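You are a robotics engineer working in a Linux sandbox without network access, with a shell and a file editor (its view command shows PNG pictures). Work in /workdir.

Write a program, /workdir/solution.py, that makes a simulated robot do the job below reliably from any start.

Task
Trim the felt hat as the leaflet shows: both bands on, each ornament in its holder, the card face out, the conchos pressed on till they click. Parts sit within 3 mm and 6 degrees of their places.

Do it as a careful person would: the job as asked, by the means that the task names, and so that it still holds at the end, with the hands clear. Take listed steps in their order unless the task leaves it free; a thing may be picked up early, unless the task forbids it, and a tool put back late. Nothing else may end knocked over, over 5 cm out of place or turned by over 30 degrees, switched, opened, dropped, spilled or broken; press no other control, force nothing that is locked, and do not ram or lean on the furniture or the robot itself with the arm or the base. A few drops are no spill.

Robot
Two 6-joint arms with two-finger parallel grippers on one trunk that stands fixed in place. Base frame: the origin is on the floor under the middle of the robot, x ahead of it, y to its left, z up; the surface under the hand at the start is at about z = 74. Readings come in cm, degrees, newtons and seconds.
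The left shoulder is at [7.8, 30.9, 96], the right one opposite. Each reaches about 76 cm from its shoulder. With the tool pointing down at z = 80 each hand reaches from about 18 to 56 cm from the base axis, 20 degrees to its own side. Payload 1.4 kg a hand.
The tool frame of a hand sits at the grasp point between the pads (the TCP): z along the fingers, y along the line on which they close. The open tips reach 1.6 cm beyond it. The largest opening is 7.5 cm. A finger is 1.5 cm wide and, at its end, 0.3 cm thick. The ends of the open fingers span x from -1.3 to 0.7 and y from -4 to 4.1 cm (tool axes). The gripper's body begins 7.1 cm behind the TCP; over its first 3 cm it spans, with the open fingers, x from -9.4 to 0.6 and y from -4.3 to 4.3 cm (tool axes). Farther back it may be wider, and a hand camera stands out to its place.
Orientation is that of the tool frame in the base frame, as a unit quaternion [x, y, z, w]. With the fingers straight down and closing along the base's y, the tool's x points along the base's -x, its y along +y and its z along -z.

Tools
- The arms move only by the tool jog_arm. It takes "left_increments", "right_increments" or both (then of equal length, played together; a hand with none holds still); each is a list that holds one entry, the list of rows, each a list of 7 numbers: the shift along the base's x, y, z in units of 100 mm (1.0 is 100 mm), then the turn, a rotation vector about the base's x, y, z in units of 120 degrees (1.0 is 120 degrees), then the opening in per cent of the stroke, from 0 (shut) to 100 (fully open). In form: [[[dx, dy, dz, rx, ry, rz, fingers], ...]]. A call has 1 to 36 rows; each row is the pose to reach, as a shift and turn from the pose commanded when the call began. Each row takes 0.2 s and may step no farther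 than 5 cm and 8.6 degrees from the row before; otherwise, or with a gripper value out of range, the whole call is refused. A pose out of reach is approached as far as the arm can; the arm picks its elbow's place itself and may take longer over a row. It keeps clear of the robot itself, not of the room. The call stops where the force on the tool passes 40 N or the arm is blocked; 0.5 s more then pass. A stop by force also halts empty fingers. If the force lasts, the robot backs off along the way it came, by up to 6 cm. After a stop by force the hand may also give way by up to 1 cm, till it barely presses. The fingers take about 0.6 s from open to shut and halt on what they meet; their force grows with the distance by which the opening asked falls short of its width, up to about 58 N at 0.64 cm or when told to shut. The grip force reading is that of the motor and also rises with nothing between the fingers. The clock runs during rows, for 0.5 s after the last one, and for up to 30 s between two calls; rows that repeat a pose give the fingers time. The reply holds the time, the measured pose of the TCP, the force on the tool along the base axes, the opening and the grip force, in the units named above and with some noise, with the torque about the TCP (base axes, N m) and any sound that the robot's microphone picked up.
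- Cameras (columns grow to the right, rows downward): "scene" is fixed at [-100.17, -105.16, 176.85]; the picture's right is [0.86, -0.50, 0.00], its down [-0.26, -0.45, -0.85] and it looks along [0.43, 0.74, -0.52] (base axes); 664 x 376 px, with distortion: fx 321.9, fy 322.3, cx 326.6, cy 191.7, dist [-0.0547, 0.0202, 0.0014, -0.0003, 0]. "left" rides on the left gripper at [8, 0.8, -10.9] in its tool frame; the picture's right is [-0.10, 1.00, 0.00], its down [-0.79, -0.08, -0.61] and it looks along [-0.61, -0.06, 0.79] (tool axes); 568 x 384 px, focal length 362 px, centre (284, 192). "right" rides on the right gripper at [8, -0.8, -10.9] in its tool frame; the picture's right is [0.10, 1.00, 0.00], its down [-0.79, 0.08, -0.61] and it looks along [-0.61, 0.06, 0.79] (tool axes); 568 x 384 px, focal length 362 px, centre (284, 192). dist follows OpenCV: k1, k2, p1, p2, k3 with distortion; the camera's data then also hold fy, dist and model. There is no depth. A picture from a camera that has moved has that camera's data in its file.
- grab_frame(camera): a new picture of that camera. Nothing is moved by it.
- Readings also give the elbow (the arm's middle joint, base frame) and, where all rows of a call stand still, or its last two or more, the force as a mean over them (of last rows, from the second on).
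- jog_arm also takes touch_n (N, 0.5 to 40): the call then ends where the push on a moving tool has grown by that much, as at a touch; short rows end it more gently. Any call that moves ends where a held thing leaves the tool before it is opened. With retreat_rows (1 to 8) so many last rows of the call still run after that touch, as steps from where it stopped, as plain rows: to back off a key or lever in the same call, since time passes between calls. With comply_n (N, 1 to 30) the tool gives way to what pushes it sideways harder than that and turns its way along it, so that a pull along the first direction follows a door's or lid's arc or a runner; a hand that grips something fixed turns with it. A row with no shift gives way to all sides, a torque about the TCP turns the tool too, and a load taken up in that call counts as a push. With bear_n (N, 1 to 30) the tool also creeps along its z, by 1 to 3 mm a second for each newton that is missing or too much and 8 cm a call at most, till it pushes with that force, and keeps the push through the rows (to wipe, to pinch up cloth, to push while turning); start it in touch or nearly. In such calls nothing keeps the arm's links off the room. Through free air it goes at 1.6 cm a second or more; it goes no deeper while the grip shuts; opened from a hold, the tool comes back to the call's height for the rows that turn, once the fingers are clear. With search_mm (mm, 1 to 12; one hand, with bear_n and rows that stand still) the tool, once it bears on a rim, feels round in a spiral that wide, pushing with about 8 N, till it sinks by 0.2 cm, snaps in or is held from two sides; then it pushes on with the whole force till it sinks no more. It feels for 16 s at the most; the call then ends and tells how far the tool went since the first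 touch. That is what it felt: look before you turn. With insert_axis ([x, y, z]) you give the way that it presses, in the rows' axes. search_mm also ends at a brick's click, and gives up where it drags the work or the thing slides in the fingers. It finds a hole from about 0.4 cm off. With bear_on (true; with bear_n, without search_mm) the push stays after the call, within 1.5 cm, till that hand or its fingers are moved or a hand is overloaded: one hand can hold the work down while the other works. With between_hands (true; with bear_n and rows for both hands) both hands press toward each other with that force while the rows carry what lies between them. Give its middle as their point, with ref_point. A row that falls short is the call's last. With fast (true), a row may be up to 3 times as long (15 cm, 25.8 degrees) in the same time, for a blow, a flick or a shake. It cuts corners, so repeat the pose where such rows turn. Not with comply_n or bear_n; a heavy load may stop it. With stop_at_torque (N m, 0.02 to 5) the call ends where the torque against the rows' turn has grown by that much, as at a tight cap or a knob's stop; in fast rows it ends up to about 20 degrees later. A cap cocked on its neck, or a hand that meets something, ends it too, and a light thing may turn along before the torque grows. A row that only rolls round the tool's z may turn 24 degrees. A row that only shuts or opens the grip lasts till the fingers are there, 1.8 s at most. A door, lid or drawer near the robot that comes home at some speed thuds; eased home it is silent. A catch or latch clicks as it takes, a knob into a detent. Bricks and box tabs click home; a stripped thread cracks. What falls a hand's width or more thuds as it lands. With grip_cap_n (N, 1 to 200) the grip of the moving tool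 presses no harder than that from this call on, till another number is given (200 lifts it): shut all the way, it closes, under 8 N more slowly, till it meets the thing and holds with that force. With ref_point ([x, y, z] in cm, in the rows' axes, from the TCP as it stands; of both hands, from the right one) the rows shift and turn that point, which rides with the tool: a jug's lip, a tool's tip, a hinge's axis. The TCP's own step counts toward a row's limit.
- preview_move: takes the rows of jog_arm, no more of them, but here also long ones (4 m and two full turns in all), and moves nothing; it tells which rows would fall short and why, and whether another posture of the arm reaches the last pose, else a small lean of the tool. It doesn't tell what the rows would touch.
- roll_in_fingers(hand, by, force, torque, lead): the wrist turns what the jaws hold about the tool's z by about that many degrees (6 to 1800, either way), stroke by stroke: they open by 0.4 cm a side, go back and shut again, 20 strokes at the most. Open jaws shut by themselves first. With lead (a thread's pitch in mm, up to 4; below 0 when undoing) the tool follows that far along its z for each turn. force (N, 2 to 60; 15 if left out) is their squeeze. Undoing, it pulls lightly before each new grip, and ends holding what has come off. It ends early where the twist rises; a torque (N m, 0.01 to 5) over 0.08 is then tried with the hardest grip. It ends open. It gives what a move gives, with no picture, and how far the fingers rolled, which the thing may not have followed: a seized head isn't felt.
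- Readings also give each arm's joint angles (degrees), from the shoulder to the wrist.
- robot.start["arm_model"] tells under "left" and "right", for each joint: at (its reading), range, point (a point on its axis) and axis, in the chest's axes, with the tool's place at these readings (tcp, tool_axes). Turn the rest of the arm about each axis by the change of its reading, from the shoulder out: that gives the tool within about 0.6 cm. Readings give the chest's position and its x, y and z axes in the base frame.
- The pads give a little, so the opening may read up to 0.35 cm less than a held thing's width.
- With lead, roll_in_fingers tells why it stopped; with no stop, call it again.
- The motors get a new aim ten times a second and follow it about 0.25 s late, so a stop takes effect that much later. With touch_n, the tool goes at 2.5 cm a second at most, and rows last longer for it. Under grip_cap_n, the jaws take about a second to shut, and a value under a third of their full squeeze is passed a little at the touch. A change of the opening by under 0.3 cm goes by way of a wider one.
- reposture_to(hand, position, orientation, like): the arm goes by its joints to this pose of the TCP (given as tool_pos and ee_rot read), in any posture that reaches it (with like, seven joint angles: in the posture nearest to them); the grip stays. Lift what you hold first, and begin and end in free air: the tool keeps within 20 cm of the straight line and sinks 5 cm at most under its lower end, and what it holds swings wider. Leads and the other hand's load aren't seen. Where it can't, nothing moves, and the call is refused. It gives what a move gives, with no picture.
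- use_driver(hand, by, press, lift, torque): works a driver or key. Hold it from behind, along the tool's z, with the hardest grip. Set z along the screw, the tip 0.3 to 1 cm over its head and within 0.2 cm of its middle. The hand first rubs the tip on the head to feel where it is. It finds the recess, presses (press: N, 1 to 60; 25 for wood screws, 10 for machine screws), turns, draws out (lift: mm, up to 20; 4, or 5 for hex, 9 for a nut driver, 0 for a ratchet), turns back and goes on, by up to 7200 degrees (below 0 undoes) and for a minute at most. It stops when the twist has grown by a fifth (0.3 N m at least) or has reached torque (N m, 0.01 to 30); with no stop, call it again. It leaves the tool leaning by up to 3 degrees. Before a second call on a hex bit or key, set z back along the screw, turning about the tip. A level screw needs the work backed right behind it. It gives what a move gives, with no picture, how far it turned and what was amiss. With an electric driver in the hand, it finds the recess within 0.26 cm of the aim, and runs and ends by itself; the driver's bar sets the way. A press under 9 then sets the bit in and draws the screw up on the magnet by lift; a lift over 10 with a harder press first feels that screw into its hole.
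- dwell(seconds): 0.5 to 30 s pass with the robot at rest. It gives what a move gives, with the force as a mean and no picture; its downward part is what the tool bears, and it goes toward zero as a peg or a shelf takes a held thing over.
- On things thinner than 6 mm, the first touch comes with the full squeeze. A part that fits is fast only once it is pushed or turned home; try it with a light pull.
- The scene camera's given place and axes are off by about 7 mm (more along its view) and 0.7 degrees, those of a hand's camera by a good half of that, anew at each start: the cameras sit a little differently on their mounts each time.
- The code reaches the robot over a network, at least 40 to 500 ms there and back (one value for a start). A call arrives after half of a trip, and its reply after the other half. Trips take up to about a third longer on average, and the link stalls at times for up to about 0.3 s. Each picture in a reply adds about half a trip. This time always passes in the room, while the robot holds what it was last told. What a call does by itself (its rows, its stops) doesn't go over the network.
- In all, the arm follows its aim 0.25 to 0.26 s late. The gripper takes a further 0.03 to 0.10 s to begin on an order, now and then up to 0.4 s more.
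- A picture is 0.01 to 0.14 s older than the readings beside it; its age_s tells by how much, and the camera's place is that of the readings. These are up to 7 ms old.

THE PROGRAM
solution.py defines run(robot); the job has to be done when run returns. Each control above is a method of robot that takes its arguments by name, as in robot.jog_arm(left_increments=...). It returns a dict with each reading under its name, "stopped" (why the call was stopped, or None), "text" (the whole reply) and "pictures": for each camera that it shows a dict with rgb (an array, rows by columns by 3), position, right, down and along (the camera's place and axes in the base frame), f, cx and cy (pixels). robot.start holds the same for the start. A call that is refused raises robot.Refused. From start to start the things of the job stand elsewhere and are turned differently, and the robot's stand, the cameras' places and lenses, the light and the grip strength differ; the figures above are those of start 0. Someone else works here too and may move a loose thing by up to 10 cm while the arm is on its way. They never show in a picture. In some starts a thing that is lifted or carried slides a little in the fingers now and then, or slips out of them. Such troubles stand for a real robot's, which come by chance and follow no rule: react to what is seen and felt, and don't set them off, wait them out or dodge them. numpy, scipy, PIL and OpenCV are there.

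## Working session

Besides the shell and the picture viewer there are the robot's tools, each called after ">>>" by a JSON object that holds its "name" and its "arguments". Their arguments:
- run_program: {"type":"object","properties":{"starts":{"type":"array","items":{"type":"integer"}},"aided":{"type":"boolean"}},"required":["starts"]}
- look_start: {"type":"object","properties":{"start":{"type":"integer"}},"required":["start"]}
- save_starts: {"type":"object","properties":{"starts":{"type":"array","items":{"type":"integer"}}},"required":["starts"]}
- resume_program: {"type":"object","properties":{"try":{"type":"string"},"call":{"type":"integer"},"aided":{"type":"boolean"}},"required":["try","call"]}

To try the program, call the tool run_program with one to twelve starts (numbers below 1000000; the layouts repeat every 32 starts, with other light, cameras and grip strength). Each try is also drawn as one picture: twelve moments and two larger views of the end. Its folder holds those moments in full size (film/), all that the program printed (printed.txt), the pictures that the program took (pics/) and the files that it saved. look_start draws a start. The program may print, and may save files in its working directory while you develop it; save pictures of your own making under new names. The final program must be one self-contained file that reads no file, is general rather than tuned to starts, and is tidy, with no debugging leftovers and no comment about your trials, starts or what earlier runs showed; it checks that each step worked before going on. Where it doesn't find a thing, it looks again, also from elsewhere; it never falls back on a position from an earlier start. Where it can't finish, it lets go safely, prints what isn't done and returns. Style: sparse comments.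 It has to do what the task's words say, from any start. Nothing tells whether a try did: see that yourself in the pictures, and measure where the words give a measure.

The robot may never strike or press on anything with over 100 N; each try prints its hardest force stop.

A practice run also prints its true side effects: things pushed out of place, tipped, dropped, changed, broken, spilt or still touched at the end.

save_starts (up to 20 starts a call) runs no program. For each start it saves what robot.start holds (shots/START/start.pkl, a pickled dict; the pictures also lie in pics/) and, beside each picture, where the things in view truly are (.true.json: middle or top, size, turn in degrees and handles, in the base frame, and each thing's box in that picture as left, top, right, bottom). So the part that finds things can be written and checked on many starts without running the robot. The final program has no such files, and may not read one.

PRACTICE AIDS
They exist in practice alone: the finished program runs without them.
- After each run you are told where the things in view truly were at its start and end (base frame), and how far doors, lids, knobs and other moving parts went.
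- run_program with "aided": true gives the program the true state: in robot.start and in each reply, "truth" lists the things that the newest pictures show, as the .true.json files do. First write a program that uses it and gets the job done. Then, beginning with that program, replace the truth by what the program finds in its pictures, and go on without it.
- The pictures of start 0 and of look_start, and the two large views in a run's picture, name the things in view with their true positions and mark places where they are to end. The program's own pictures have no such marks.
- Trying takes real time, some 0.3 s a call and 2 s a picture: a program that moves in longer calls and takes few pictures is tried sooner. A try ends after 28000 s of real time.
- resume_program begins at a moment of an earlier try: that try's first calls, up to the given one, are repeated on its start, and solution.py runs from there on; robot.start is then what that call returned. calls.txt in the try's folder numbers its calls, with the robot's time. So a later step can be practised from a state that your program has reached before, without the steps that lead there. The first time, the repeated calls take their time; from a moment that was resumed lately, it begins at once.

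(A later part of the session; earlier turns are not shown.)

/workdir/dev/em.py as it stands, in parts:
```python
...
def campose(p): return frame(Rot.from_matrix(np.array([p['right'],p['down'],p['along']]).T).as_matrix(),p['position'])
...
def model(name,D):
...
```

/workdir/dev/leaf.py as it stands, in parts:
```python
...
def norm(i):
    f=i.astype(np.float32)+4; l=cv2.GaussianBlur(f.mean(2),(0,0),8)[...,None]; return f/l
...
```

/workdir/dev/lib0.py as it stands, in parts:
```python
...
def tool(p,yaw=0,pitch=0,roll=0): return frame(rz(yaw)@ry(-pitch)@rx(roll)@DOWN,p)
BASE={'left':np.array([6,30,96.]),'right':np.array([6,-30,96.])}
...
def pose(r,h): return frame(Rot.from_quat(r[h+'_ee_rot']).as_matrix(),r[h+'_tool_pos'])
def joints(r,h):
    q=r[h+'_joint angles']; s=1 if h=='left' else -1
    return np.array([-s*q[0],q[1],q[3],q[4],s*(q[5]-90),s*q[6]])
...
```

View /workdir/tmp/a.png

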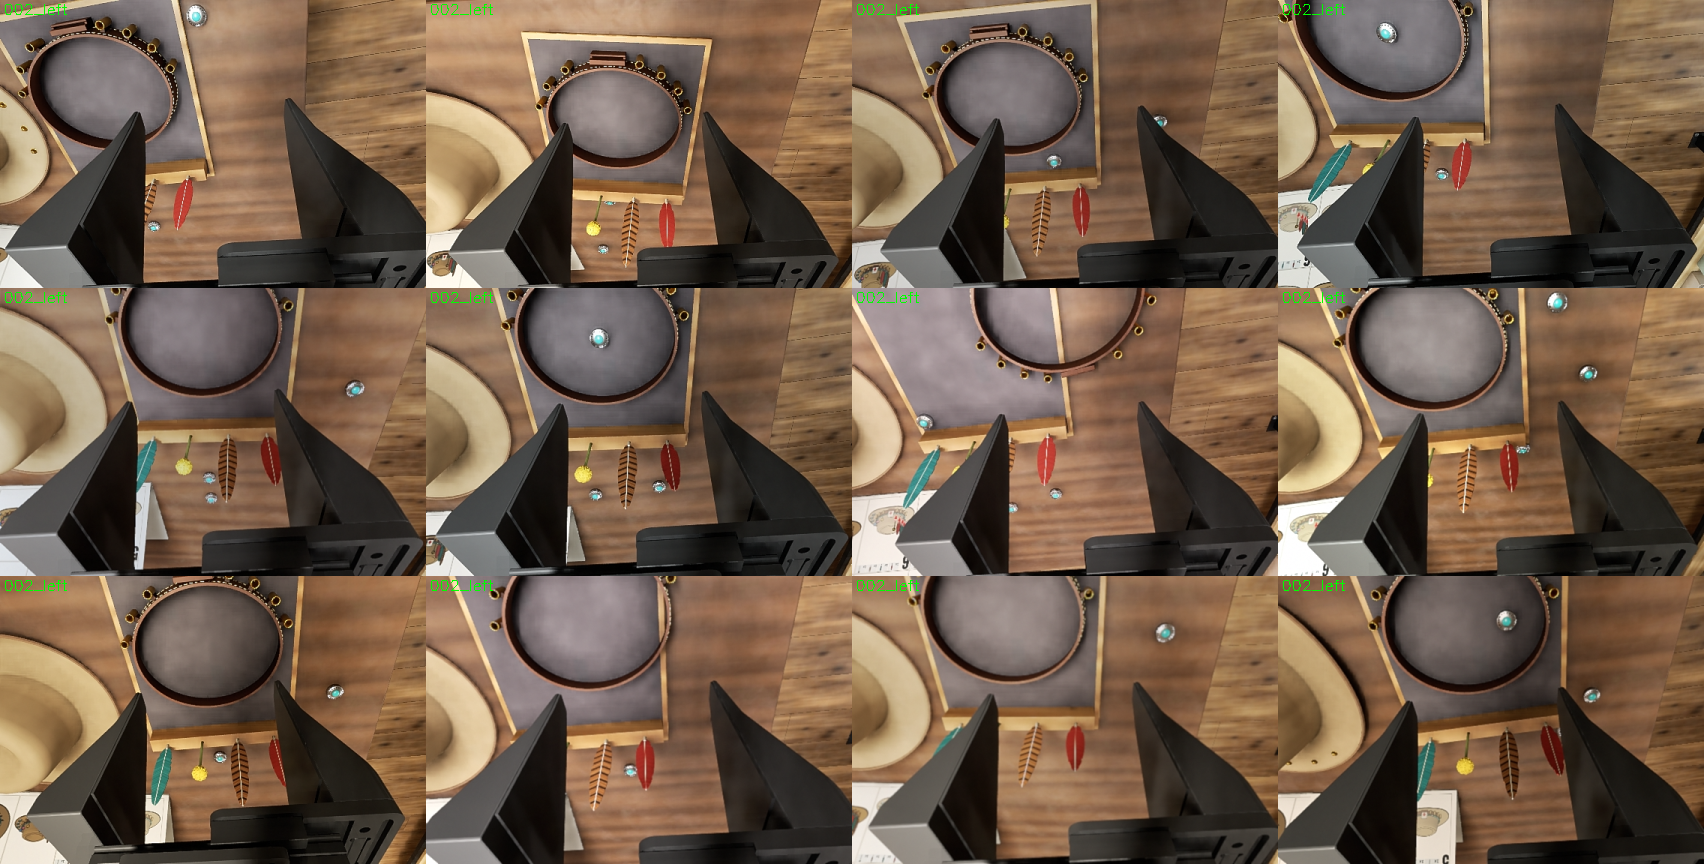

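```bash
cd /workdir; cat > dev/f2.py <<'EOF'
import sys,glob; sys.path.insert(0,'/workdir/dev')
from em import *
ims=[]
for s in (2,7):
    st,L=pickle.load(open(f'runs/008_start{s}/log.pkl','rb')); S=[e for e in L if e['kind']=='shot']
    for i,xs in ((0,(120,330)),(1,(230,)),(7,(170,290))):
        for x in xs:
            im=S[i]['g']['pictures']['left']['rgb'][120:260,x:x+100]
            ims.append((255*(cv2.resize(im,None,fx=3.3,fy=3.3,interpolation=cv2.INTER_CUBIC)/255.)**0.5).astype(np.uint8))
cv2.imwrite('tmp/a.png',np.vstack([np.hstack(ims[:5]),np.hstack(ims[5:])])[...,::-1])
for h in BASE:
    X=[]
    for f in glob.glob('shots/*/start.pkl'):
        st=pickle.load(open(f,'rb')); X.append(np.linalg.inv(pose(st,h))@campose(st['pictures'][h]))
    X=np.array(X); np.set_printoptions(precision=4); print(h,X.mean(0),X.std(0).max(),set(round(pickle.load(open(f,'rb'))['pictures'][h]['f'],1) for f in glob.glob('shots/*/start.pkl')))
EOF
python dev/f2.py
```

```text
left [[ -0.0972  -0.7871  -0.6091   8.0007]
 [  0.9953  -0.0767  -0.0596   0.7868]
 [  0.0002  -0.612    0.7908 -10.871 ]
 [  0.       0.       0.       1.    ]] 0.049530108882886906 {361.8}
right [[  0.0968  -0.7868  -0.6095   8.0215]
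 [  0.9953   0.0765   0.0594  -0.7786]
 [ -0.0001  -0.6124   0.7905 -10.9564]
 [  0.       0.       0.       1.    ]] 0.05961685749889847 {361.8}
```

View /workdir/tmp/a.png

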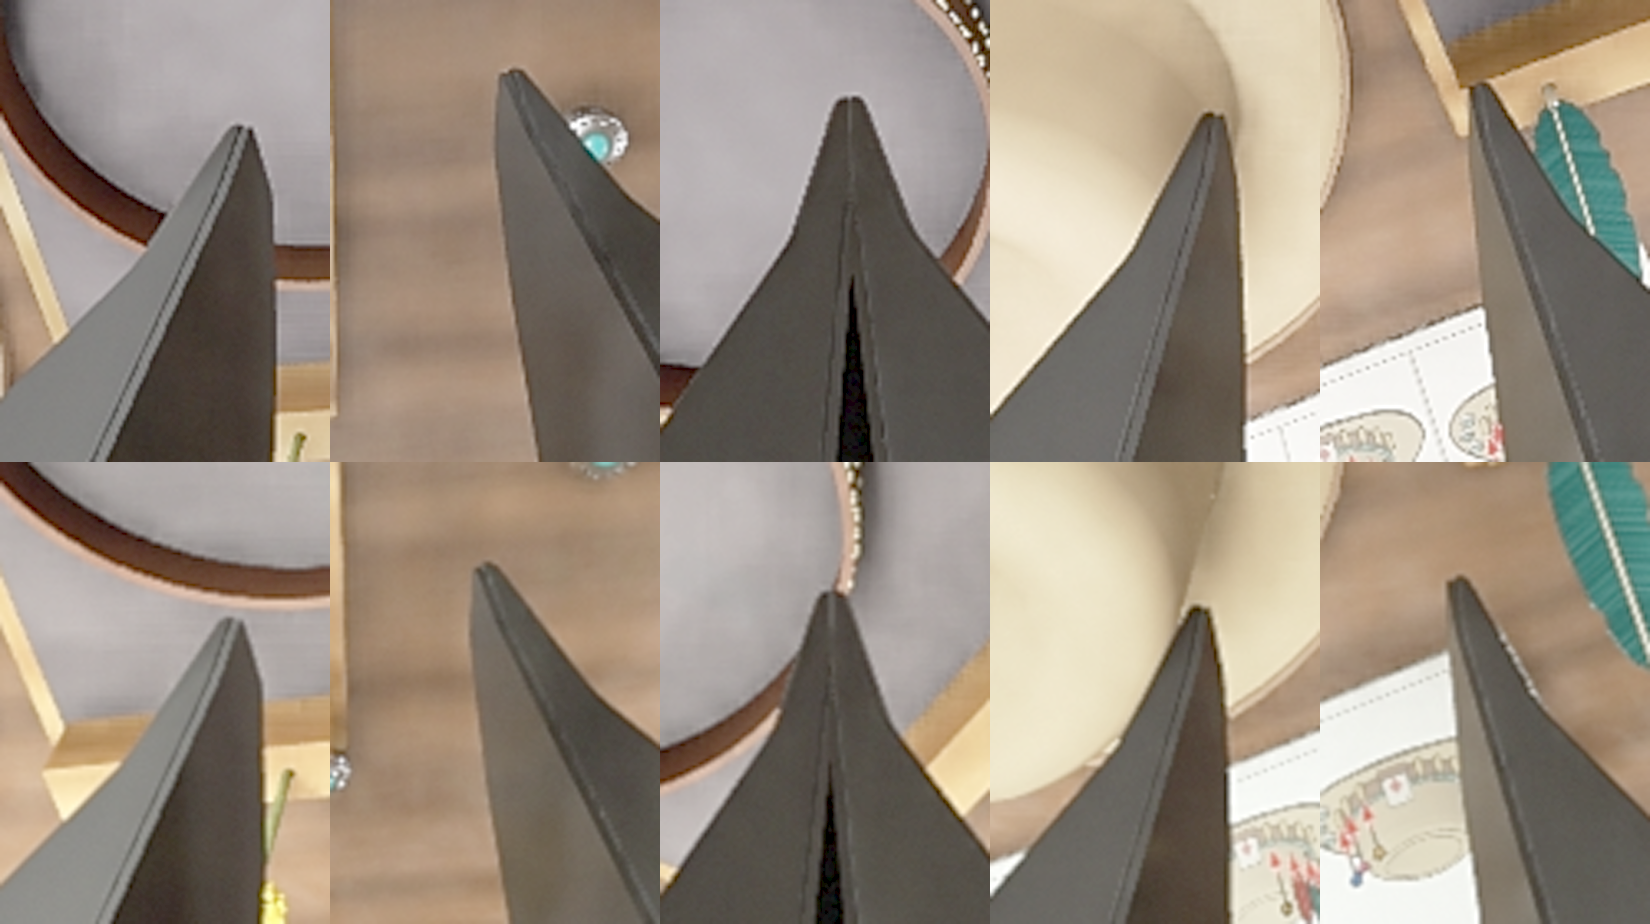

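```bash
mkdir -p /workdir/dev/src; cd /workdir/dev/src; cat > 10_geom.py <<'EOF'
"""Trim the felt hat: both bands, the card, three conchos, three picks, the feathers and the flower.

Lengths are in cm and angles in degrees. Each thing has an edge model. One Kalman filter fits these
to the hand cameras' pictures, and with them the arms' joint offsets and the cameras' mounts.
"""
import itertools

import cv2
import numpy as np
from scipy.spatial.transform import Rotation

TABLE = 74.0
HANDS = ('left', 'right')
DOWN = np.diag([-1.0, 1, -1, 1])


# ---------------------------------------------------------------- frames

def shift(x=0.0, y=0.0, z=0.0):
    T = np.eye(4)
    T[:3, 3] = x, y, z
    return T


def turn(axis, angle):
    i, j = {'x': (1, 2), 'y': (2, 0), 'z': (0, 1)}[axis]
    c, s = np.cos(np.radians(angle)), np.sin(np.radians(angle))
    T = np.eye(4)
    T[i, i], T[i, j], T[j, i], T[j, j] = c, -s, s, c
    return T


def frame(R, p):
    T = shift(*p)
    T[:3, :3] = R
    return T


def screw(d):
    return frame(cv2.Rodrigues(np.radians(d[3:]))[0], d[:3])


def gap(A, B):
    """Shift and rotation vector from pose B to pose A, in the axes that both are given in."""
    return np.r_[A[:3, 3] - B[:3, 3], Rotation.from_matrix(A[:3, :3] @ B[:3, :3].T).as_rotvec(degrees=True)]


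def moved(T, d):
    return shift(*(T[:3, 3] + d[:3])) @ screw(np.r_[0, 0, 0, d[3:]]) @ frame(T[:3, :3], (0, 0, 0))


def inv(T):
    return frame(T[:3, :3].T, -T[:3, :3].T @ T[:3, 3])


def carry(T, P):
    return np.asarray(P) @ T[:3, :3].T + T[:3, 3]


def unit(v):
    return v / (np.linalg.norm(v, axis=-1, keepdims=True) + 1e-12)


def heading(T):
    return np.degrees(np.arctan2(T[1, 0], T[0, 0]))


def wrap(angle):
    return (angle + 180) % 360 - 180


def flat(x, y, z, yaw):
    return shift(x, y, z) @ turn('z', yaw)


def aim(p, yaw=0.0, pitch=0.0):
    """A tool pose pointing down; its camera looks along yaw, and pitch lifts the fingers that way."""
    return flat(*p, yaw) @ turn('y', -pitch) @ DOWN


# ---------------------------------------------------------------- arm

BASE = {'left': np.array([6.0, 30, 96]), 'right': np.array([6.0, -30, 96])}
UPPER, FORE, BEND, WRIST = 26.4, np.hypot(24.5, 6), np.degrees(np.arctan2(6, 24.5)), 7.4
HAND = np.array([4.4, 0, 16.63])
LOWEST = np.array([-140, -88, 22, -88, -88, -118])
HIGHEST = np.array([140, 118, 172, 88, 88, 118])


def links(hand, q):
    """Frames of the shoulder, the elbow, the two wrist joints and the tool."""
    shoulder = flat(*BASE[hand], q[0]) @ shift(x=2) @ turn('y', q[1])
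    elbow = shoulder @ shift(z=UPPER) @ turn('y', q[2])
    wrist = elbow @ turn('y', -BEND) @ shift(z=FORE) @ turn('y', BEND + q[3])
    palm = wrist @ shift(z=WRIST) @ turn('y', -180) @ turn('x', q[4]) @ turn('z', q[5]) @ DOWN
    return shoulder, elbow, wrist, palm, palm @ shift(*HAND)


def forward(hand, q):
    return links(hand, q)[-1]


def inverse(hand, T):
    palm = T[:3, 3] - T[:3, :3] @ HAND - BASE[hand]
    swing = np.degrees(np.arctan2(palm[1], palm[0]))
    R = (turn('z', -swing) @ T @ DOWN)[:3, :3]
    pitch, roll, spin = np.degrees([np.arctan2(R[0, 2], R[2, 2]), np.arcsin(np.clip(-R[1, 2], -1, 1)),
                                    np.arctan2(R[1, 0], R[1, 1])])
    x = np.hypot(*palm[:2]) - 2 + WRIST * np.sin(np.radians(pitch))
    z = palm[2] + WRIST * np.cos(np.radians(pitch))
    cosine = (x * x + z * z - UPPER ** 2 - FORE ** 2) / (2 * UPPER * FORE)
    if abs(cosine) > 1:
        return None
    bend = np.arccos(cosine)
    lift = np.degrees(np.arctan2(x, z) - np.arctan2(FORE * np.sin(bend), UPPER + FORE * np.cos(bend)))
    fold = np.degrees(bend) + BEND
    return np.array([swing, lift, fold, pitch + 180 - lift - fold, roll, spin])


def slack(q):
    return -99 if q is None else min((q - LOWEST).min(), (HIGHEST - q).min())

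EOF
cat > 20_models.py <<'EOF'

# ---------------------------------------------------------------- things

COLOUR = dict(table=(150, 108, 75), felt=(105, 95, 100), wood=(220, 180, 120), hat=(205, 180, 130),
              binding=(150, 105, 65), rim=(150, 95, 70), leather=(50, 24, 15), bore=(50, 28, 5),
              brass=(200, 160, 60), stud=(130, 90, 15), tube=(110, 70, 20), bead=(60, 200, 190),
              silver=(150, 145, 140), finger=(30, 30, 30), paper=(235, 232, 228), ground=(np.nan,) * 3)


def edge(P, T, left, right, facing=0, radius=0):
    """Rows of point, tangent, the colours on both sides, the side it is seen from, and a rod's radius."""
    P, T = np.broadcast_arrays(np.atleast_2d(P).astype(float), unit(np.atleast_2d(T).astype(float)))
    side = facing * np.cross(T, (0, 0, 1)) if np.isscalar(facing) else np.tile(facing, (len(P), 1))
    colours = np.tile(COLOUR[left] + COLOUR[right], (len(P), 1))
    return np.c_[P, T, colours, side, np.full(len(P), radius)]


def oval(a, b, z, n, x=0, y=0):
    t = (np.arange(n) + 0.5) * 2 * np.pi / n
    return np.c_[x + a * np.cos(t), y + b * np.sin(t), z + 0 * t], np.c_[-a * np.sin(t), b * np.cos(t), 0 * t]


def line(points, n):
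    points = np.array(points, float)
    steps = np.diff(points, axis=0)
    along = ((np.arange(n) + 0.5) / n)[:, None, None]
    return (points[:-1] + along * steps).reshape(-1, 3), np.tile(steps, (n, 1))


def rod(P, T, radius, colour):
    return np.r_[edge(P, T, colour, 'ground', 0, radius), edge(P, -np.array(T), colour, 'ground', 0, radius)]


def board_edges(D, top):
    x, y, z, r = D['fx'], D['fy'], D['fz'], D['rx']
    return np.r_[
        edge(*line([(-x, 9, z), (-x, -y, z), (x, -y, z), (x, 9, z)], 20), 'felt', 'wood'),
        edge(*line([(-12.5, 9, .8), (-12.5, -15, .8), (12.5, -15, .8), (12.5, 9, .8)], 20), 'wood', 'table', -1),
        edge(*line([(r - 1, D['r0'], z), (1 - r, D['r0'], z)], 20), 'felt', 'wood', -1),
        edge(*line([(r - 1, D['r1'], top), (1 - r, D['r1'], top)], 20), 'wood', 'table', (0, -1, -0.5))]


def hat_edges(D):
    studs = [edge(*oval(D['sr'], D['sr'], D['sz'], 8, x, y), 'stud', 'hat')
             for x, y in ((D['s0'], 0), (D['s1'], D['s2']), (D['s1'], -D['s2']))]
    return np.vstack([edge(*oval(D['ha'], D['hb'], D['hz'], 110), 'hat', 'binding'), *studs])


def leather_edges(D):
    a, b, h = D['ia'], D['ib'], D['lh']
    tubes = [(D[f't{k}x'], D[f't{k}y']) for k in range(7)]
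    return np.vstack([
        edge(*oval(a, b, h, 70), 'leather', 'rim', -1),
        edge(*oval(a, b, D['lz'], 50), 'ground', 'leather', -1),
        edge(*oval(a + D['lw'], b + D['lw'], D['lz'], 50), 'leather', 'ground', 1),
        *[edge(*oval(D['tr'], D['tr'], D['tz'], 10, x, y), 'bore', 'brass') for x, y in tubes]])


def bead_edges(D):
    P, T = oval(D['ca'], D['cb'], 0, 720)
    length = np.cumsum(np.linalg.norm(T, axis=1))
    beads = np.searchsorted(length, [k / 72 * length[-1] for k in range(72) if k % 6])
    return rod(P[beads], T[beads], D['cr'], 'bead')


def finger_edges(D, opening):
    outline = np.array([(D['gx'], D['gt'], D['gz']), (D['kx'], D['ky'], D['kz']), (D['bx'], D['by'], -5)])
    back = np.array([(D['ex'], D['ey'], -2.5), (D['cx'], D['cy'], D['cz']), (D['gx'], D['gi'], D['gz'])])
    rows = []
    for side in (1, -1):
        for points, n in ((outline, 10), ([back[2], outline[0]], 3), (back, 6))[:3 if opening > 5 else 2]:
            points = (np.array(points) + (0, opening / 2, 0)) * (1, side, 1)
            rows.append(edge(*line(points[::-side], n), 'finger', 'felt'))
    return np.vstack(rows)

EOF
cat > 30_vision.py <<'EOF'

# ---------------------------------------------------------------- vision

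class Picture:
    def __init__(self, hand, data, q, opening):
        self.hand, self.q, self.opening = hand, q, opening
        self.focal, self.centre = data['f'], np.array([data['cx'], data['cy']]) - 0.5
        self.rgb = cv2.GaussianBlur(np.asarray(data['rgb'], np.float32), (0, 0), 0.6)
        self.size = np.array(self.rgb.shape[1::-1])
        self.slopes = {}

    def project(self, Q):
        return Q[..., :2] / np.maximum(Q[..., 2:], 1) * self.focal + self.centre

    def look_up(self, image, u):
        u = np.clip(np.rint(u).astype(int), 0, self.size - 1)
        return image[u[..., 1], u[..., 0]]

    def response(self, u, normal, contrast, blur):
        if blur not in self.slopes:
            smooth = cv2.GaussianBlur(np.log(self.rgb + 10), (0, 0), blur)
            self.slopes[blur] = np.stack([cv2.Sobel(smooth, -1, 1, 0), cv2.Sobel(smooth, -1, 0, 1)], 2) * blur / 3.2
        slope = (self.look_up(self.slopes[blur], u) * contrast[..., None, :]).sum(-1)
        along = slope[..., 0] * normal[..., 1] - slope[..., 1] * normal[..., 0]
        return np.clip((slope * normal).sum(-1) - 0.5 * np.abs(along), -0.2, 0.4)

    def find_edges(self, u, normal, contrast, reach):
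        """Offset along each normal to the nearest strong edge of the expected colours, and its strength."""
        steps = np.arange(-reach - 2, reach + 3.0)
        at = (u[:, None] + steps[:, None] * normal[:, None]).astype(np.float32)
        profile = cv2.remap(self.rgb, at[..., 0], at[..., 1], cv2.INTER_LINEAR, borderMode=cv2.BORDER_REPLICATE)
        level = cv2.blur(profile, (7, 1))[:, 2:-2] + 10
        rise = profile[:, 2:] - profile[:, :-2]
        before, here, after = ((rise[:, k:rise.shape[1] - 2 + k] / level * contrast[:, None]).sum(2) for k in range(3))
        strength = here * (here >= before) * (here >= after)
        best = (strength * np.exp(-0.5 * (steps[2:-2] / (0.7 * reach)) ** 2)).argmax(1)
        a, b, c, strength = (x[np.arange(len(u)), best] for x in (before, here, after, strength))
        return steps[2:-2][best] + np.clip(0.5 * (a - c) / np.minimum(a - 2 * b + c, -1e-6), -0.5, 0.5), strength


def sight(edges, eye, picture):
    """For a camera at the pose eye in a model's frame: its edge points, their pixels, normals and Jacobians."""
    P, T = edges[:, :3], edges[:, 3:6]
    P = P + edges[:, 15:] * unit(np.cross(P - eye[:3, 3], T))
    Q = carry(inv(eye), P)
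    depth = np.maximum(Q[:, 2:], 1)
    G = np.stack([eye[:3, k] - Q[:, k:k + 1] / depth * eye[:3, 2] for k in (0, 1)], 1) * (picture.focal / depth)[:, None]
    tangent = unit((G * T[:, None]).sum(2))
    J = np.concatenate([G, np.radians(np.cross(P[:, None], G))], 2)
    return P, picture.project(Q), np.c_[-tangent[:, 1], tangent[:, 0]], J


def contrasts(edges, ground):
    colours = np.log(np.where(np.isnan(edges[:, 6:12]), COLOUR[ground] * 2, edges[:, 6:12]) + 10)
    return unit(colours[:, 3:] - colours[:, :3])

EOF
cat > ../cal.py <<'EOF'
# offline batch fit of model dimensions + per start calibration
import sys,pickle,glob
for f in ('10_geom','20_models','30_vision'): exec(open(f'/workdir/dev/src/{f}.py').read())
np.set_printoptions(precision=2,suppress=True,linewidth=200)
MOUNT={'left':frame(Rotation.from_matrix([[-0.0972,-0.7871,-0.6091],[0.9953,-0.0767,-0.0596],[0.0002,-0.612,0.7908]]).as_matrix(),(8.0,0.787,-10.871)),
 'right':frame(Rotation.from_matrix([[0.0968,-0.7868,-0.6095],[0.9953,0.0765,0.0594],[-0.0001,-0.6124,0.7905]]).as_matrix(),(8.02,-0.779,-10.956))}
def campose(p): return frame(Rotation.from_matrix(np.array([p['right'],p['down'],p['along']]).T).as_matrix(),p['position'])
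D0=dict(fx=11.75,fy=14.25,fz=0.8,rx=11.7,r0=10.5,r1=13,ha=15.8,hb=14.4,hz=0.45,s0=13.7,s1=12.8,s2=4.45,sr=.55,sz=.55,ia=9.62,ib=8.21,lh=2.6,lz=0,lw=.4,tr=.38,tz=2.65,by_=0.45,
 t0x=-10.55,t0y=-2.84,t1x=-8.92,t1y=-5.67,t2x=-6.48,t2y=-7.79,t3x=-3.58,t3y=-9.09,t4x=6.19,t4y=-7.96,t5x=9.06,t5y=-5.5,t6x=10.71,t6y=-2.32,ca=9.99,cb=8.61,cr=.36,
 gx=.6,gt=.15,gz=1.6,gi=-.03,kx=.6,ky=.65,kz=-2,bx=.6,by=1.9,ex=-4.5,ey=.1,cx=-.7,cy=0,cz=1.5)
if __name__=='__main__':
    D=dict(D0); keys='gx gt gz gi kx ky kz bx by ex ey cx cy cz'.split(); G=[]
    for f in sorted(glob.glob('runs/008*/log.pkl')+glob.glob('runs/006*/log.pkl')):
        st,L=pickle.load(open(f,'rb'))
        for h in HANDS:
            S=[e for e in L if e['kind']=='shot' and e['h']==h]; S=S[:8] if '008' in f else S[:3]+[e for e in S if e['tag']=='grip']
            G.append(dict(h=h,x=np.zeros(6),pics=[Picture(h,e['g']['pictures'][h],None,e['r'][h+'_grip_width']) for e in S]))
    for f in glob.glob('shots/*/start.pkl'):
        st=pickle.load(open(f,'rb'))
        if int(f.split('/')[1]) in range(12,32):
            for h in HANDS: G.append(dict(h=h,x=np.zeros(6),pics=[Picture(h,st['pictures'][h],None,st[h+'_grip_width'])]))
    sd=np.array([.25]*3+[.25]*3); rng=np.random.default_rng(0)
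    for it in range(14):
        nk=len(keys); H=np.eye(nk)/.5**2; g=np.array([D[k]-D0[k] for k in keys])/.5**2; tot=sq=cnt=0
        for gr in G:
            eye=lambda x: screw(-x)@MOUNT[gr['h']]
            if it in (0,4):
                X=rng.normal(size=(3000,6))*sd*1.2; sc=0
                for p in gr['pics'][:2]:
                    E=finger_edges(D,p.opening); P,u,n,J=sight(E,eye(0*sd),p); sc=sc+p.response(u+np.einsum('mij,kj->kmi',J,X),n,contrasts(E,'felt'),2).sum(1)
                gr['x']=X[sc.argmax()]
            A=np.diag(1/sd**2); b=gr['x']/sd**2; B=np.zeros((6,nk)); 
            for p in gr['pics']:
                E=finger_edges(D,p.opening); P,u,n,J=sight(E,eye(gr['x']),p); R=8 if it<3 else 5 if it<7 else 3
                o,s=p.find_edges(u,n,contrasts(E,'felt'),R); Jn=(J*n[...,None]).sum(1)
                Jd=np.array([((finger_edges({**D,k:D[k]+.01},p.opening)[:,:3]-E[:,:3])*Jn[:,:3]).sum(1)/.01 for k in keys]).T
                w=(s>.15)/(1+(o/(R/5))**2)/len(gr['pics'])**.5; A+=Jn.T@(Jn*w[:,None]); b-=Jn.T@(w*o); B+=Jn.T@(Jd*w[:,None]); H+=Jd.T@(Jd*w[:,None]); g-=Jd.T@(w*o); tot+=((s>.15)&(abs(o)<.8)).sum(); cnt+=len(o)
            Ai=np.linalg.inv(A); H-=B.T@Ai@B; g-=B.T@Ai@b; gr['s']=Ai,b,B
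        d=-np.linalg.solve(H,g)
        for k,x in zip(keys,d): D[k]+=x
        for gr in G: Ai,b,B=gr['s']; gr['x']=gr['x']-Ai@(b+B@d)
        print(it,tot/cnt,{k:round(float(D[k]),2) for k in keys},flush=True)
    for h in HANDS: X=np.array([g['x'] for g in G if g['h']==h]); print(h,X.mean(0),X.std(0),np.abs(X).max(0))
EOF
cd /workdir; export OMP_NUM_THREADS=1 OPENBLAS_NUM_THREADS=1; time timeout 550 python dev/cal.py | tail -8
```

```text
8 0.8552888222055514 {'gx': 0.79, 'gt': 0.16, 'gz': 1.16, 'gi': -0.11, 'kx': 0.81, 'ky': 0.62, 'kz': -1.5, 'bx': 0.84, 'by': 2.06, 'ex': -3.47, 'ey': 0.0, 'cx': -0.38, 'cy': -0.15, 'cz': 0.96}
9 0.854463615903976 {'gx': 0.79, 'gt': 0.16, 'gz': 1.16, 'gi': -0.11, 'kx': 0.81, 'ky': 0.62, 'kz': -1.5, 'bx': 0.84, 'by': 2.06, 'ex': -3.47, 'ey': 0.0, 'cx': -0.38, 'cy': -0.15, 'cz': 0.96}
10 0.85423855963991 {'gx': 0.79, 'gt': 0.16, 'gz': 1.16, 'gi': -0.11, 'kx': 0.81, 'ky': 0.62, 'kz': -1.5, 'bx': 0.84, 'by': 2.06, 'ex': -3.48, 'ey': 0.0, 'cx': -0.38, 'cy': -0.15, 'cz': 0.96}
11 0.8537134283570893 {'gx': 0.79, 'gt': 0.16, 'gz': 1.16, 'gi': -0.11, 'kx': 0.81, 'ky': 0.62, 'kz': -1.5, 'bx': 0.84, 'by': 2.06, 'ex': -3.48, 'ey': 0.0, 'cx': -0.38, 'cy': -0.15, 'cz': 0.96}
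12 0.8537134283570893 {'gx': 0.79, 'gt': 0.16, 'gz': 1.16, 'gi': -0.11, 'kx': 0.81, 'ky': 0.62, 'kz': -1.5, 'bx': 0.84, 'by': 2.06, 'ex': -3.48, 'ey': 0.0, 'cx': -0.39, 'cy': -0.15, 'cz': 0.96}
13 0.8539384846211553 {'gx': 0.79, 'gt': 0.16, 'gz': 1.16, 'gi': -0.11, 'kx': 0.81, 'ky': 0.62, 'kz': -1.5, 'bx': 0.84, 'by': 2.06, 'ex': -3.48, 'ey': 0.0, 'cx': -0.39, 'cy': -0.15, 'cz': 0.95}
left [ 0.01 -0.05 -0.01  0.06  0.   -0.03] [0.37 0.23 0.41 0.17 0.14 0.11] [0.72 0.48 0.88 0.45 0.36 0.26]
right [ 0.01 -0.04  0.    0.03 -0.01 -0.03] [0.32 0.19 0.34 0.16 0.13 0.13] [0.58 0.41 0.82 0.43 0.29 0.35]
real	0m42.601s
user	0m40.355s
sys	0m2.078s
```

```bash
cd /workdir/dev/src; cat > 25_shapes.py <<'EOF'

def box(P, low, high):
    d = np.maximum(np.subtract(low, P), P - high)
    return np.linalg.norm(np.maximum(d, 0), axis=-1) + np.minimum(d.max(-1), 0)


def off_oval(P, a, b):
    x, y = P[..., 0], P[..., 1]
    r = np.hypot(x / a, y / b) + 1e-6
    return (r - 1) * r / (np.hypot(x / a ** 2, y / b ** 2) + 1e-6 / b)


def slab(side, P, low, high):
    up = np.maximum(low - P[..., 2], P[..., 2] - high)
    return np.hypot(np.maximum(side, 0), np.maximum(up, 0)) + np.minimum(np.maximum(side, up), 0)


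def hat_solid(P):
    taper = np.interp(P[..., 2], (3, 9.5, 10.6, 11.2), (0, 1.3, 1.9, 3))
    return np.minimum(slab(off_oval(P, 16.1, 14.7), P, 0, 0.5), slab(off_oval(P, 9.45, 8.05) + taper, P, 0, 11.2))


def board_solid(P, top):
    return np.minimum(box(P, (-12.5, -15, 0), (12.5, 15, 0.8)), box(P, (-11.8, 10.5, 0), (11.8, 13, top)))


def leather_solid(P):
    tubes = np.linalg.norm(P[..., None, :2] - TUBES, axis=-1).min(-1) - 0.55
    side = np.minimum(np.abs(off_oval(P, 9.82, 8.42)) - 0.2, tubes)
    return np.minimum(slab(side, P, 0, 2.7), box(P, (-2.4, -9.8, 0), (2.4, -8.5, 2.6)))


def bead_solid(P):
    return np.hypot(off_oval(P, 10, 8.6), P[..., 2]) - 0.4


def leaflet_solid(P):
    lean = (np.abs(P[..., 1]) - 9.7) * 0.94 + P[..., 2] * 0.34
    return np.maximum(np.maximum(lean, np.abs(P[..., 0]) - 21), P[..., 2] - 26.5)


def robot_solid(P):
    return box(P, (-30, -40, 0), (14, 40, 90))


FINGER_TIP = np.array([(0.8, 0.16, 1.2), (0.8, -0.1, 1.2), (-0.4, -0.15, 1), (-3.5, 0, -2.5), (0.8, 0.62, -1.5)])
FINGER_ROOT = np.array([(0.8, 0.62, -1.5), (0.8, 0, -1.5), (-3.5, 0, -2.5), (-8, 0.3, -7), (0.8, 2.6, -6.3)])

EOF
cat > 35_scene.py <<'EOF'

MOUNT = {'left': shift(8.0, 0.79, -10.87) @ turn('z', 95.58) @ turn('x', -37.74),
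         'right': shift(8.02, -0.78, -10.96) @ turn('z', 84.44) @ turn('x', -37.77)}
PLAY = np.array([0.12, 0.15, 0.15, 0.25, 0.25, 0.25])
LYING = (1.0, 1.0, 0.02, 0.05, 0.05, 5)


class Scene:
    """What is known of the arms and the things. A held thing's pose is kept in its hand's tool frame."""

    def __init__(self):
        self.value, self.slot, self.cov = {}, {}, np.zeros((0, 0))
        self.holder, self.ground, self.joints = {}, {}, {}
        for hand in HANDS:
            self.assume((hand, 'offset'), np.zeros(6), (1.5, 1.5, 1.5, 2, 2, 2))
            self.assume((hand, 'play'), np.zeros(6), PLAY)
            self.assume((hand, 'mount'), MOUNT[hand], (0.22, 0.25, 0.45, 0.25, 0.25, 0.25))

    def copy(self):
        other = Scene.__new__(Scene)
        other.__dict__ = {key: value.copy() for key, value in self.__dict__.items()}
        return other

    def assume(self, key, value, spread):
        if key not in self.slot:
            self.slot[key] = slice(len(self.cov), len(self.cov) + 6)
            self.cov = np.pad(self.cov, (0, 6))
        self.value[key] = value
        self.cov[self.slot[key]] = self.cov[:, self.slot[key]] = 0
        self.doubt(key, spread)

    def doubt(self, key, spread):
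        self.cov[self.slot[key], self.slot[key]] += np.diag(np.square(spread))

    def put(self, name, pose, spread=LYING, ground=None, holder=None):
        self.assume(name, pose, spread)
        self.holder[name] = holder
        self.ground[name] = ground or self.ground.get(name, 'felt')

    def forget(self, name):
        self.holder.pop(name, None)

    def __contains__(self, name):
        return name in self.holder

    def __getitem__(self, name):
        return self.tool(self.holder[name]) @ self.value[name] if self.holder[name] else self.value[name]

    def error(self, hand):
        return self.value[hand, 'offset'] + self.value[hand, 'play']

    def tool(self, hand):
        return forward(hand, self.joints[hand] + self.error(hand))

    def camera(self, hand):
        return self.tool(hand) @ self.value[hand, 'mount']

    def advance(self, hand, q):
        """The part of the joints' error that depends on posture fades as the arm moves."""
        keep = np.exp(-np.abs(q - self.joints.get(hand, q)).max() / 25 - 0.01)
        play = self.slot[hand, 'play']
        self.joints[hand] = q
        self.value[hand, 'play'] = keep * self.value[hand, 'play']
        self.cov[play] *= keep
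        self.cov[:, play] *= keep
        self.doubt((hand, 'play'), PLAY * np.sqrt(1 - keep ** 2))

    def step(self, key, d):
        value = self.value[key]
        self.value[key] = value @ screw(d) if value.ndim == 2 else value + d

    def distance(self, P, skip=()):
        d = np.minimum(P[..., 2] - TABLE, robot_solid(P))
        for name, holder in self.holder.items():
            if not holder and name not in skip:
                d = np.minimum(d, KINDS[name].solid(carry(inv(self[name]), P)))
        return d

    def eye(self, name, hand):
        return self.value[hand, 'mount'] if name == 'fingers' else inv(self[name]) @ self.camera(hand)

    def sensitivity(self, name, hand):
        """How the state moves a thing before a camera, in the thing's own frame."""
        eye, A = self.eye(name, hand), np.zeros((6, len(self.cov)))
        for key in {name, (hand, 'mount'), (hand, 'offset'), (hand, 'play')} & set(self.slot):
            value = self.value[key]
            for k in range(6):
                self.step(key, np.eye(6)[k] * 1e-3)
                A[:, self.slot[key].start + k] = gap(eye @ inv(self.eye(name, hand)), np.eye(4)) * 1e3
                self.value[key] = value
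        return A

    def free_pixels(self, picture):
        mask = np.ones(picture.size[::-1], np.uint8)
        mask[300:] = mask[:2] = mask[:, :2] = mask[:, -2:] = 0
        for side, part in itertools.product((1, -1), (FINGER_TIP, FINGER_ROOT)):
            Q = carry(inv(self.value[picture.hand, 'mount']), (part + (0, picture.opening / 2, 0)) * (1, side, 1))
            cv2.fillConvexPoly(mask, cv2.convexHull(picture.project(Q).astype(np.int32)), 0)
        return cv2.erode(mask, np.ones((7, 7), np.uint8)) > 0

    def in_view(self, name, picture, eye):
        if name == 'fingers':
            return finger_edges(D, picture.opening)
        edges = KINDS[name].edges
        ray = eye[:3, 3] - edges[:, :3]
        seen = picture.look_up(self.free_pixels(picture), picture.project(carry(inv(eye), edges[:, :3])))
        seen &= ((edges[:, 12:15] * unit(ray)).sum(1) > 0.12) | ~edges[:, 12:15].any(1)
        edges, ray = edges[seen], unit(ray[seen])
        P = edges[:, None, :3] + ray[:, None] * np.geomspace(0.8, 16, 12)[:, None]
        return edges[self.distance(carry(self.camera(picture.hand) @ inv(eye), P)).min(1, initial=1) > -0.15]

    def track(self, name, picture):
        """Fit a thing to a picture. Returns how many of its edge points were found, and how many should show."""
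        hand, ground = picture.hand, self.ground.get(name, 'felt')
        self.advance(hand, picture.q)
        start = self.eye(name, hand)
        edges = self.in_view(name, picture, start)
        if len(edges) < 8:
            return 0, 0
        A = self.sensitivity(name, hand)
        S = A @ self.cov @ A.T + 1e-8 * np.eye(6)
        _, u, normal, J = sight(edges, start, picture)
        blur = np.sqrt(np.einsum('mij,jk,mik->m', J, S, J).mean())
        move, reach = np.zeros(6), (3, 2, 2)
        if blur > 2:
            draws = np.random.default_rng(0).standard_normal((1500, 6))
            root, best = np.linalg.cholesky(S), np.zeros(6)
            for scale, smooth in ((1.2, 3), (0.4, 3), (0.15, 1.5)):
                z = np.r_[[best], best + draws * scale]
                score = picture.response(u + np.einsum('mij,kj->kmi', J, z @ root.T), normal,
                                         contrasts(edges, ground), smooth).sum(1)
                best = z[(score - 0.15 * (z * z).sum(1)).argmax()]
            move, reach = root @ best, (7, 5, 4, 3, 2, 2)
            edges = self.in_view(name, picture, inv(screw(move)) @ start)
            if len(edges) < 8:
                return 0, 0
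        prior = np.linalg.inv(S)
        for pixels in reach:
            _, u, normal, J = sight(edges, inv(screw(move)) @ start, picture)
            miss, strength = picture.find_edges(u, normal, contrasts(edges, ground), pixels)
            J = (J * normal[..., None]).sum(1)
            d = np.zeros(6)
            for _ in range(3):
                weight = (strength > 0.1) / (1 + ((miss - J @ d) / max(pixels / 4, 0.7)) ** 2)
                information = J.T @ (J * weight[:, None])
                d = np.linalg.solve(information + prior, J.T @ (weight * miss) - prior @ move)
            move = gap(screw(move) @ screw(d), np.eye(4))
        found = int(((strength > 0.1) & (np.abs(miss - J @ d) < 0.9)).sum())
        if found >= max(6, 0.45 * len(edges)) and move @ prior @ move < 30:
            self.absorb(name, hand, inv(screw(move)) @ start, information)
            return found, len(edges)
        return 0, len(edges)

    def absorb(self, name, hand, eye, information):
        for _ in range(2):
            A = self.sensitivity(name, hand)
            gain = self.cov @ A.T
            S = A @ gain + 1e-8 * np.eye(6)
            d = gain @ np.linalg.solve(S, gap(self.eye(name, hand) @ inv(eye), np.eye(4)))
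            for key, slot in self.slot.items():
                self.step(key, d[slot])
        self.cov = self.cov - gain @ np.linalg.solve(np.eye(6) + information @ S, information) @ gain.T
        self.cov = (self.cov + self.cov.T) / 2

    def guesses(self, name, picture, centre, radius, yaws):
        """The poses on a grid that fit a picture best."""
        self.advance(picture.hand, picture.q)
        camera, free = self.camera(picture.hand), self.free_pixels(picture)
        edges = KINDS[name].edges
        edges = edges[np.linspace(0, len(edges) - 1, 90).astype(int)]
        steps = np.arange(-radius, radius + 0.1, 0.9)
        places = np.array([(x, y, 0) for x in steps for y in steps]) + centre
        contrast, scores = contrasts(edges, self.ground.get(name, 'felt')), []
        for yaw in yaws:
            R = turn('z', yaw)
            P = carry(R, edges[:, :3]) + places[:, None]
            T, ray = carry(R, edges[:, 3:6]), unit(camera[:3, 3] - P)
            Q = carry(inv(camera), P + edges[:, 15:] * unit(np.cross(T, ray)))
            u = picture.project(Q)
            tangent = unit(picture.project(Q + 0.01 * T @ camera[:3, :3]) - u)
            seen = picture.look_up(free, u) & ((carry(R, edges[:, 12:15]) * ray).sum(-1) >= 0)
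            scores.append((picture.response(u, tangent[..., ::-1] * (-1, 1), contrast, 3) * seen).sum(1))
        scores, best = np.array(scores), []
        for _ in range(4):
            k, m = np.unravel_index(scores.argmax(), scores.shape)
            best.append((scores[k, m], flat(*places[m], yaws[k])))
            scores[np.ix_(np.abs(wrap(np.array(yaws) - yaws[k])) < 20, np.linalg.norm(places - places[m], axis=1) < 3)] = -9
        return best

    def locate(self, name, pictures, centre, radius, yaws, spread=LYING):
        """Search the pictures for a thing that lies at the height of centre."""
        self.forget(name)
        guesses = [(score, pose, k) for k, picture in enumerate(pictures)
                   for score, pose in self.guesses(name, picture, centre, radius, yaws)]
        best, most = None, KINDS[name].enough
        for _, pose, k in sorted(guesses, key=lambda guess: -guess[0])[:8]:
            trial = self.copy()
            trial.put(name, pose, spread)
            counts = np.array([trial.track(name, picture) for picture in pictures[k:] + pictures[:k]])
            merit = 1.5 * counts[:, 0].sum() - 0.5 * counts[:, 1].sum()
            if merit > most:
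                best, most = trial, merit
        if best:
            self.__dict__ = best.__dict__
        return best is not None

EOF
cat > 28_kinds.py <<'EOF'

D=dict(fx=11.75,fy=14.25,fz=0.8,rx=11.7,r0=10.5,r1=13,ha=15.8,hb=14.4,hz=0.45,s0=13.7,s1=12.8,s2=4.45,sr=.55,sz=.55,ia=9.62,ib=8.21,lh=2.6,lz=0,lw=.4,tr=.38,tz=2.65,
 t0x=-10.55,t0y=-2.84,t1x=-8.92,t1y=-5.67,t2x=-6.48,t2y=-7.79,t3x=-3.58,t3y=-9.09,t4x=6.19,t4y=-7.96,t5x=9.06,t5y=-5.5,t6x=10.71,t6y=-2.32,ca=9.99,cb=8.61,cr=.36,
 gx=.79,gt=.16,gz=1.16,gi=-.11,kx=.81,ky=.62,kz=-1.5,bx=.84,by=2.06,ex=-3.48,ey=0,cx=-.39,cy=-.15,cz=.96,top0=3.8,top1=3.0)
TUBES = np.array([(D[f't{k}x'], D[f't{k}y']) for k in range(7)])


class Kind:
    def __init__(self, edges, solid, enough=40):
        self.edges, self.solid, self.enough = edges, solid, enough


def kinds(D): return {
    'hat': Kind(hat_edges(D), hat_solid),
    'leather band': Kind(leather_edges(D), leather_solid),
    'bead band': Kind(bead_edges(D), bead_solid),
    'feather board': Kind(board_edges(D, D['top0']), lambda P: board_solid(P, 3.8)),
    'pick board': Kind(board_edges(D, D['top1']), lambda P: board_solid(P, 3.0)),
}
KINDS=kinds(D)
EOF
cat > ../load.py <<'EOF'
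import sys,pickle,glob,time,os
for f in sorted(glob.glob('/workdir/dev/src/[0-9]*.py')): exec(compile(open(f).read(),f,'exec'))
np.set_printoptions(precision=2,suppress=True,linewidth=200)
TRUE={'hat':'western felt hat','leather band':'leather hat band','bead band':'turquoise bead hat band','feather board':'feather board','pick board':'hat pick board','leaflet':'hat trimming leaflet',
 'pheasant feather':'barred pheasant feather','teal feather':'teal feather','red feather':'red feather','flower':'dried button flower','star pick':'star hat pick','heart pick':'heart hat pick','daisy pick':'daisy hat pick','card':'small playing card'}
def readq(r,h): return inverse(h,frame(Rotation.from_quat(r[h+'_ee_rot']).as_matrix(),r[h+'_tool_pos']))
def oldlog(f,n=None):
    st,L=pickle.load(open(f,'rb')); S=[e for e in L if e['kind']=='shot'][:n]; tr={}
    for r in [st]+[e['g'] for e in S]:
        for t in r.get('truth',[]): tr[t['name'] if 'concho' not in t['name'] else ('concho',)+tuple(t['centre'])]=t
    return st,[Picture(e['h'],e['g']['pictures'][e['h']],readq(e['r'],e['h']),e['r'][e['h']+'_grip_width']) for e in S],tr
def truepose(n,tr):
    t=tr[TRUE[n]]; T=flat(*t['centre'][:2],{'leather band':74.8,'bead band':76}.get(n,74),t['yaw'])
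    return T@shift(y=0.45) if n=='leather band' else T
def overlay(sc,p,k=2,names=None):
    I=cv2.resize(np.clip(p.rgb,0,255).astype(np.uint8),None,fx=k,fy=k,interpolation=cv2.INTER_CUBIC)
    for n in names or sc.holder:
        eye=sc.eye(n,p.hand); E=sc.in_view(n,p,eye)
        if not len(E): continue
        _,u,nn,_=sight(E,eye,p); o,s=p.find_edges(u,nn,contrasts(E,sc.ground.get(n,'felt')),2)
        for a,ok in zip(u,(s>.1)&(abs(o)<.9)): cv2.circle(I,tuple(np.rint((a+.5)*k-.5).astype(int)),1,(0,255,0) if ok else (255,0,255),-1)
    return I
def tile(ims,cols,out='/workdir/tmp/a.png'):
    ims=list(ims); ims+=[0*ims[0]]*(-len(ims)%cols); cv2.imwrite(out,np.vstack([np.hstack(ims[i:i+cols]) for i in range(0,len(ims),cols)])[...,::-1])
EOF
cat > ../t1.py <<'EOF'
exec(open('/workdir/dev/load.py').read())
print(MOUNT)
out={}
for f in sorted(glob.glob('runs/008*/log.pkl'))+sorted(glob.glob('runs/006*/log.pkl')):
    t0=time.time(); st,P,tr=oldlog(f,33); sc=Scene(); ps={h:[p for p in P if p.hand==h] for h in HANDS}
    for h in HANDS:
        for p in ps[h][:3]: sc.track('fingers',p)
    al=np.arange(-180,180,10); fr=np.arange(-120,-59,6)
    for n,h,c,r,y in (('feather board','left',(35,22,74),16,fr),('leather band','left',(32,22,74.8),16,al),('pick board','right',(35,-40,74),16,fr),('bead band','right',(31,-40,76),16,al[:18])):
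        sc.locate(n,ps[h][:4],c,r,y)
    sc.ground['hat']='table'; sc.locate('hat',ps['right'][4:7] if '008' in f else ps['right'][9:13],(41,-10,74),16,al)
    rec=[]
    for p in P:
        c=[(n,sc.track(n,p)) for n in sc.holder]; rec.append((sc.copy(),p,c))
    print(f[5:16],'%.0fs'%(time.time()-t0),*[gap(sc[n],truepose(n,tr))[[0,1,5]] if n in sc else 'LOST' for n in KINDS],'rej',sum(1 for r in rec for n,c in r[2] if c[0]==0 and c[1]>15),flush=True)
    for p in P: p.slopes={}
    out[f]=(rec,tr)
pickle.dump(out,open('tmp/rec.pkl','wb'))
EOF
cd /workdir; export OMP_NUM_THREADS=1 OPENBLAS_NUM_THREADS=1; time timeout 570 python dev/t1.py
```

```text
{'left': array([[ -0.1 ,  -0.79,  -0.61,   8.  ],
       [  1.  ,  -0.08,  -0.06,   0.79],
       [  0.  ,  -0.61,   0.79, -10.87],
       [  0.  ,   0.  ,   0.  ,   1.  ]]), 'right': array([[  0.1 ,  -0.79,  -0.61,   8.02],
       [  1.  ,   0.08,   0.06,  -0.78],
       [  0.  ,  -0.61,   0.79, -10.96],
       [  0.  ,   0.  ,   0.  ,   1.  ]])}
008_start0/ 30s LOST [ 0.23 -0.39 -1.21] [-0.96 -0.68 -0.35] [ 0.2  -0.52 -1.04] [-0.79 -0.79 -0.56] rej 1
008_start1/ 33s [  0.71  -0.13 -20.49] [ 1.08 -0.65 -0.86] [ 0.96 -0.24  1.62] [ 1.03 -0.7  -0.69] [ 1.06 -0.14  1.47] rej 11
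008_start10 31s [  0.95   0.17 -21.88] [ 0.38 -0.62  2.74] [0.71 0.45 1.55] [ 0.44 -0.59  2.8 ] [2.25 0.82 1.69] rej 12
008_start11 31s [ 0.68 -0.45 -1.82] [ 1.38 -0.28 -1.63] [ 0.03 -0.34 -0.07] [ 1.36 -0.47 -1.49] [ 1.35 -0.42 -0.48] rej 8
008_start2/ 32s [-1.02 -0.22  0.19] [-0.47 -0.37 -1.  ] [0.3  0.25 0.62] [-0.49 -0.54 -0.85] [0.34 0.25 0.48] rej 10
008_start3/ 30s LOST [ 0.92 -0.66 -0.96] [-1.58 -0.86 -0.9 ] [ 0.83 -0.8  -0.74] [-0.28 -0.74 -0.34] rej 3
008_start37 31s [-0.98 -0.76  0.34] [-0.1  -0.69 -1.54] [-0.63 -0.54  0.24] [-0.09 -0.88 -1.36] [ 0.54 -0.59  0.45] rej 9
008_start4/ 31s LOST [ 0.83 -0.23 -1.47] [-1.35 -0.11 -1.61] [ 0.83 -0.4  -1.38] [-0.07 -0.25 -1.54] rej 4
008_start6/ 30s [ -0.98  -1.11 -21.94] LOST [-2.71 -0.81  0.01] [ 1.14 -1.31 -2.96] [-1.44 -0.76  0.81] rej 8
008_start7/ 31s [-0.5  -0.97  0.01] [ 0.22 -1.04 -1.7 ] [-0.61 -0.53 -0.18] [ 0.23 -1.22 -1.52] [ 0.77 -0.69 -0.2 ] rej 9
008_start8/ 32s [  -0.91   -0.47 -176.13] [ 1.11 -0.23 -1.35] [-0.65 -0.08 -0.1 ] [ 0.97 -0.3  -1.28] [ 0.73 -0.04  0.5 ] rej 13
008_start9/ 30s [-1.63 -1.13  0.85] [-0.19 -0.83 -2.64] [-1.53 -0.8   0.6 ] [-0.37 -1.19 -2.41] [-0.19 -0.74  0.94] rej 11
006_start19 35s LOST [ 0.96 -1.12 -2.19] [-1.88 -1.2  -1.88] [ 0.91 -1.34 -2.06] [ 0.19 -1.36 -1.81] rej 6
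006_start2/ 37s [-0.5   0.48  0.61] [-0.29  0.2  -0.27] [0.72 0.06 0.96] [-0.37  0.08 -0.2 ] [0.75 0.09 0.89] rej 27
006_start30 35s LOST [ 0.02 -0.94 -1.42] [-0.18  0.26 -0.23] [-0.04 -1.11 -1.38] [-0.13  0.18 -0.38] rej 8
real	8m1.165s
user	7m55.813s
sys	0m5.171s
```

```bash
cd /workdir; ls -la tmp/rec.pkl; cat > dev/v1.py <<'EOF'
exec(open('/workdir/dev/load.py').read())
out=pickle.load(open('tmp/rec.pkl','rb'))
rec,tr=out['runs/008_start7/log.pkl']
tile([overlay(rec[i][0],rec[i][1],1.5) for i in (1,5,8,11,12,14)],2)
for i in (1,5,8,11,12,14): print(rec[i][2])
EOF
python dev/v1.py
```

```text
-rw-r--r-- 1 agent agent 739756114 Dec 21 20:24 tmp/rec.pkl
[('feather board', (77, 91)), ('leather band', (105, 139)), ('pick board', (0, 0)), ('bead band', (0, 0)), ('hat', (23, 35))]
[('feather board', (0, 0)), ('leather band', (0, 0)), ('pick board', (0, 0)), ('bead band', (0, 0)), ('hat', (15, 22))]
[('feather board', (0, 0)), ('leather band', (0, 0)), ('pick board', (76, 92)), ('bead band', (82, 82)), ('hat', (24, 51))]
[('feather board', (0, 0)), ('leather band', (0, 0)), ('pick board', (47, 47)), ('bead band', (29, 30)), ('hat', (25, 53))]
[('feather board', (0, 0)), ('leather band', (0, 0)), ('pick board', (51, 56)), ('bead band', (0, 38)), ('hat', (0, 101))]
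[('feather board', (65, 79)), ('leather band', (54, 112)), ('pick board', (0, 0)), ('bead band', (0, 0)), ('hat', (0, 70))]
```

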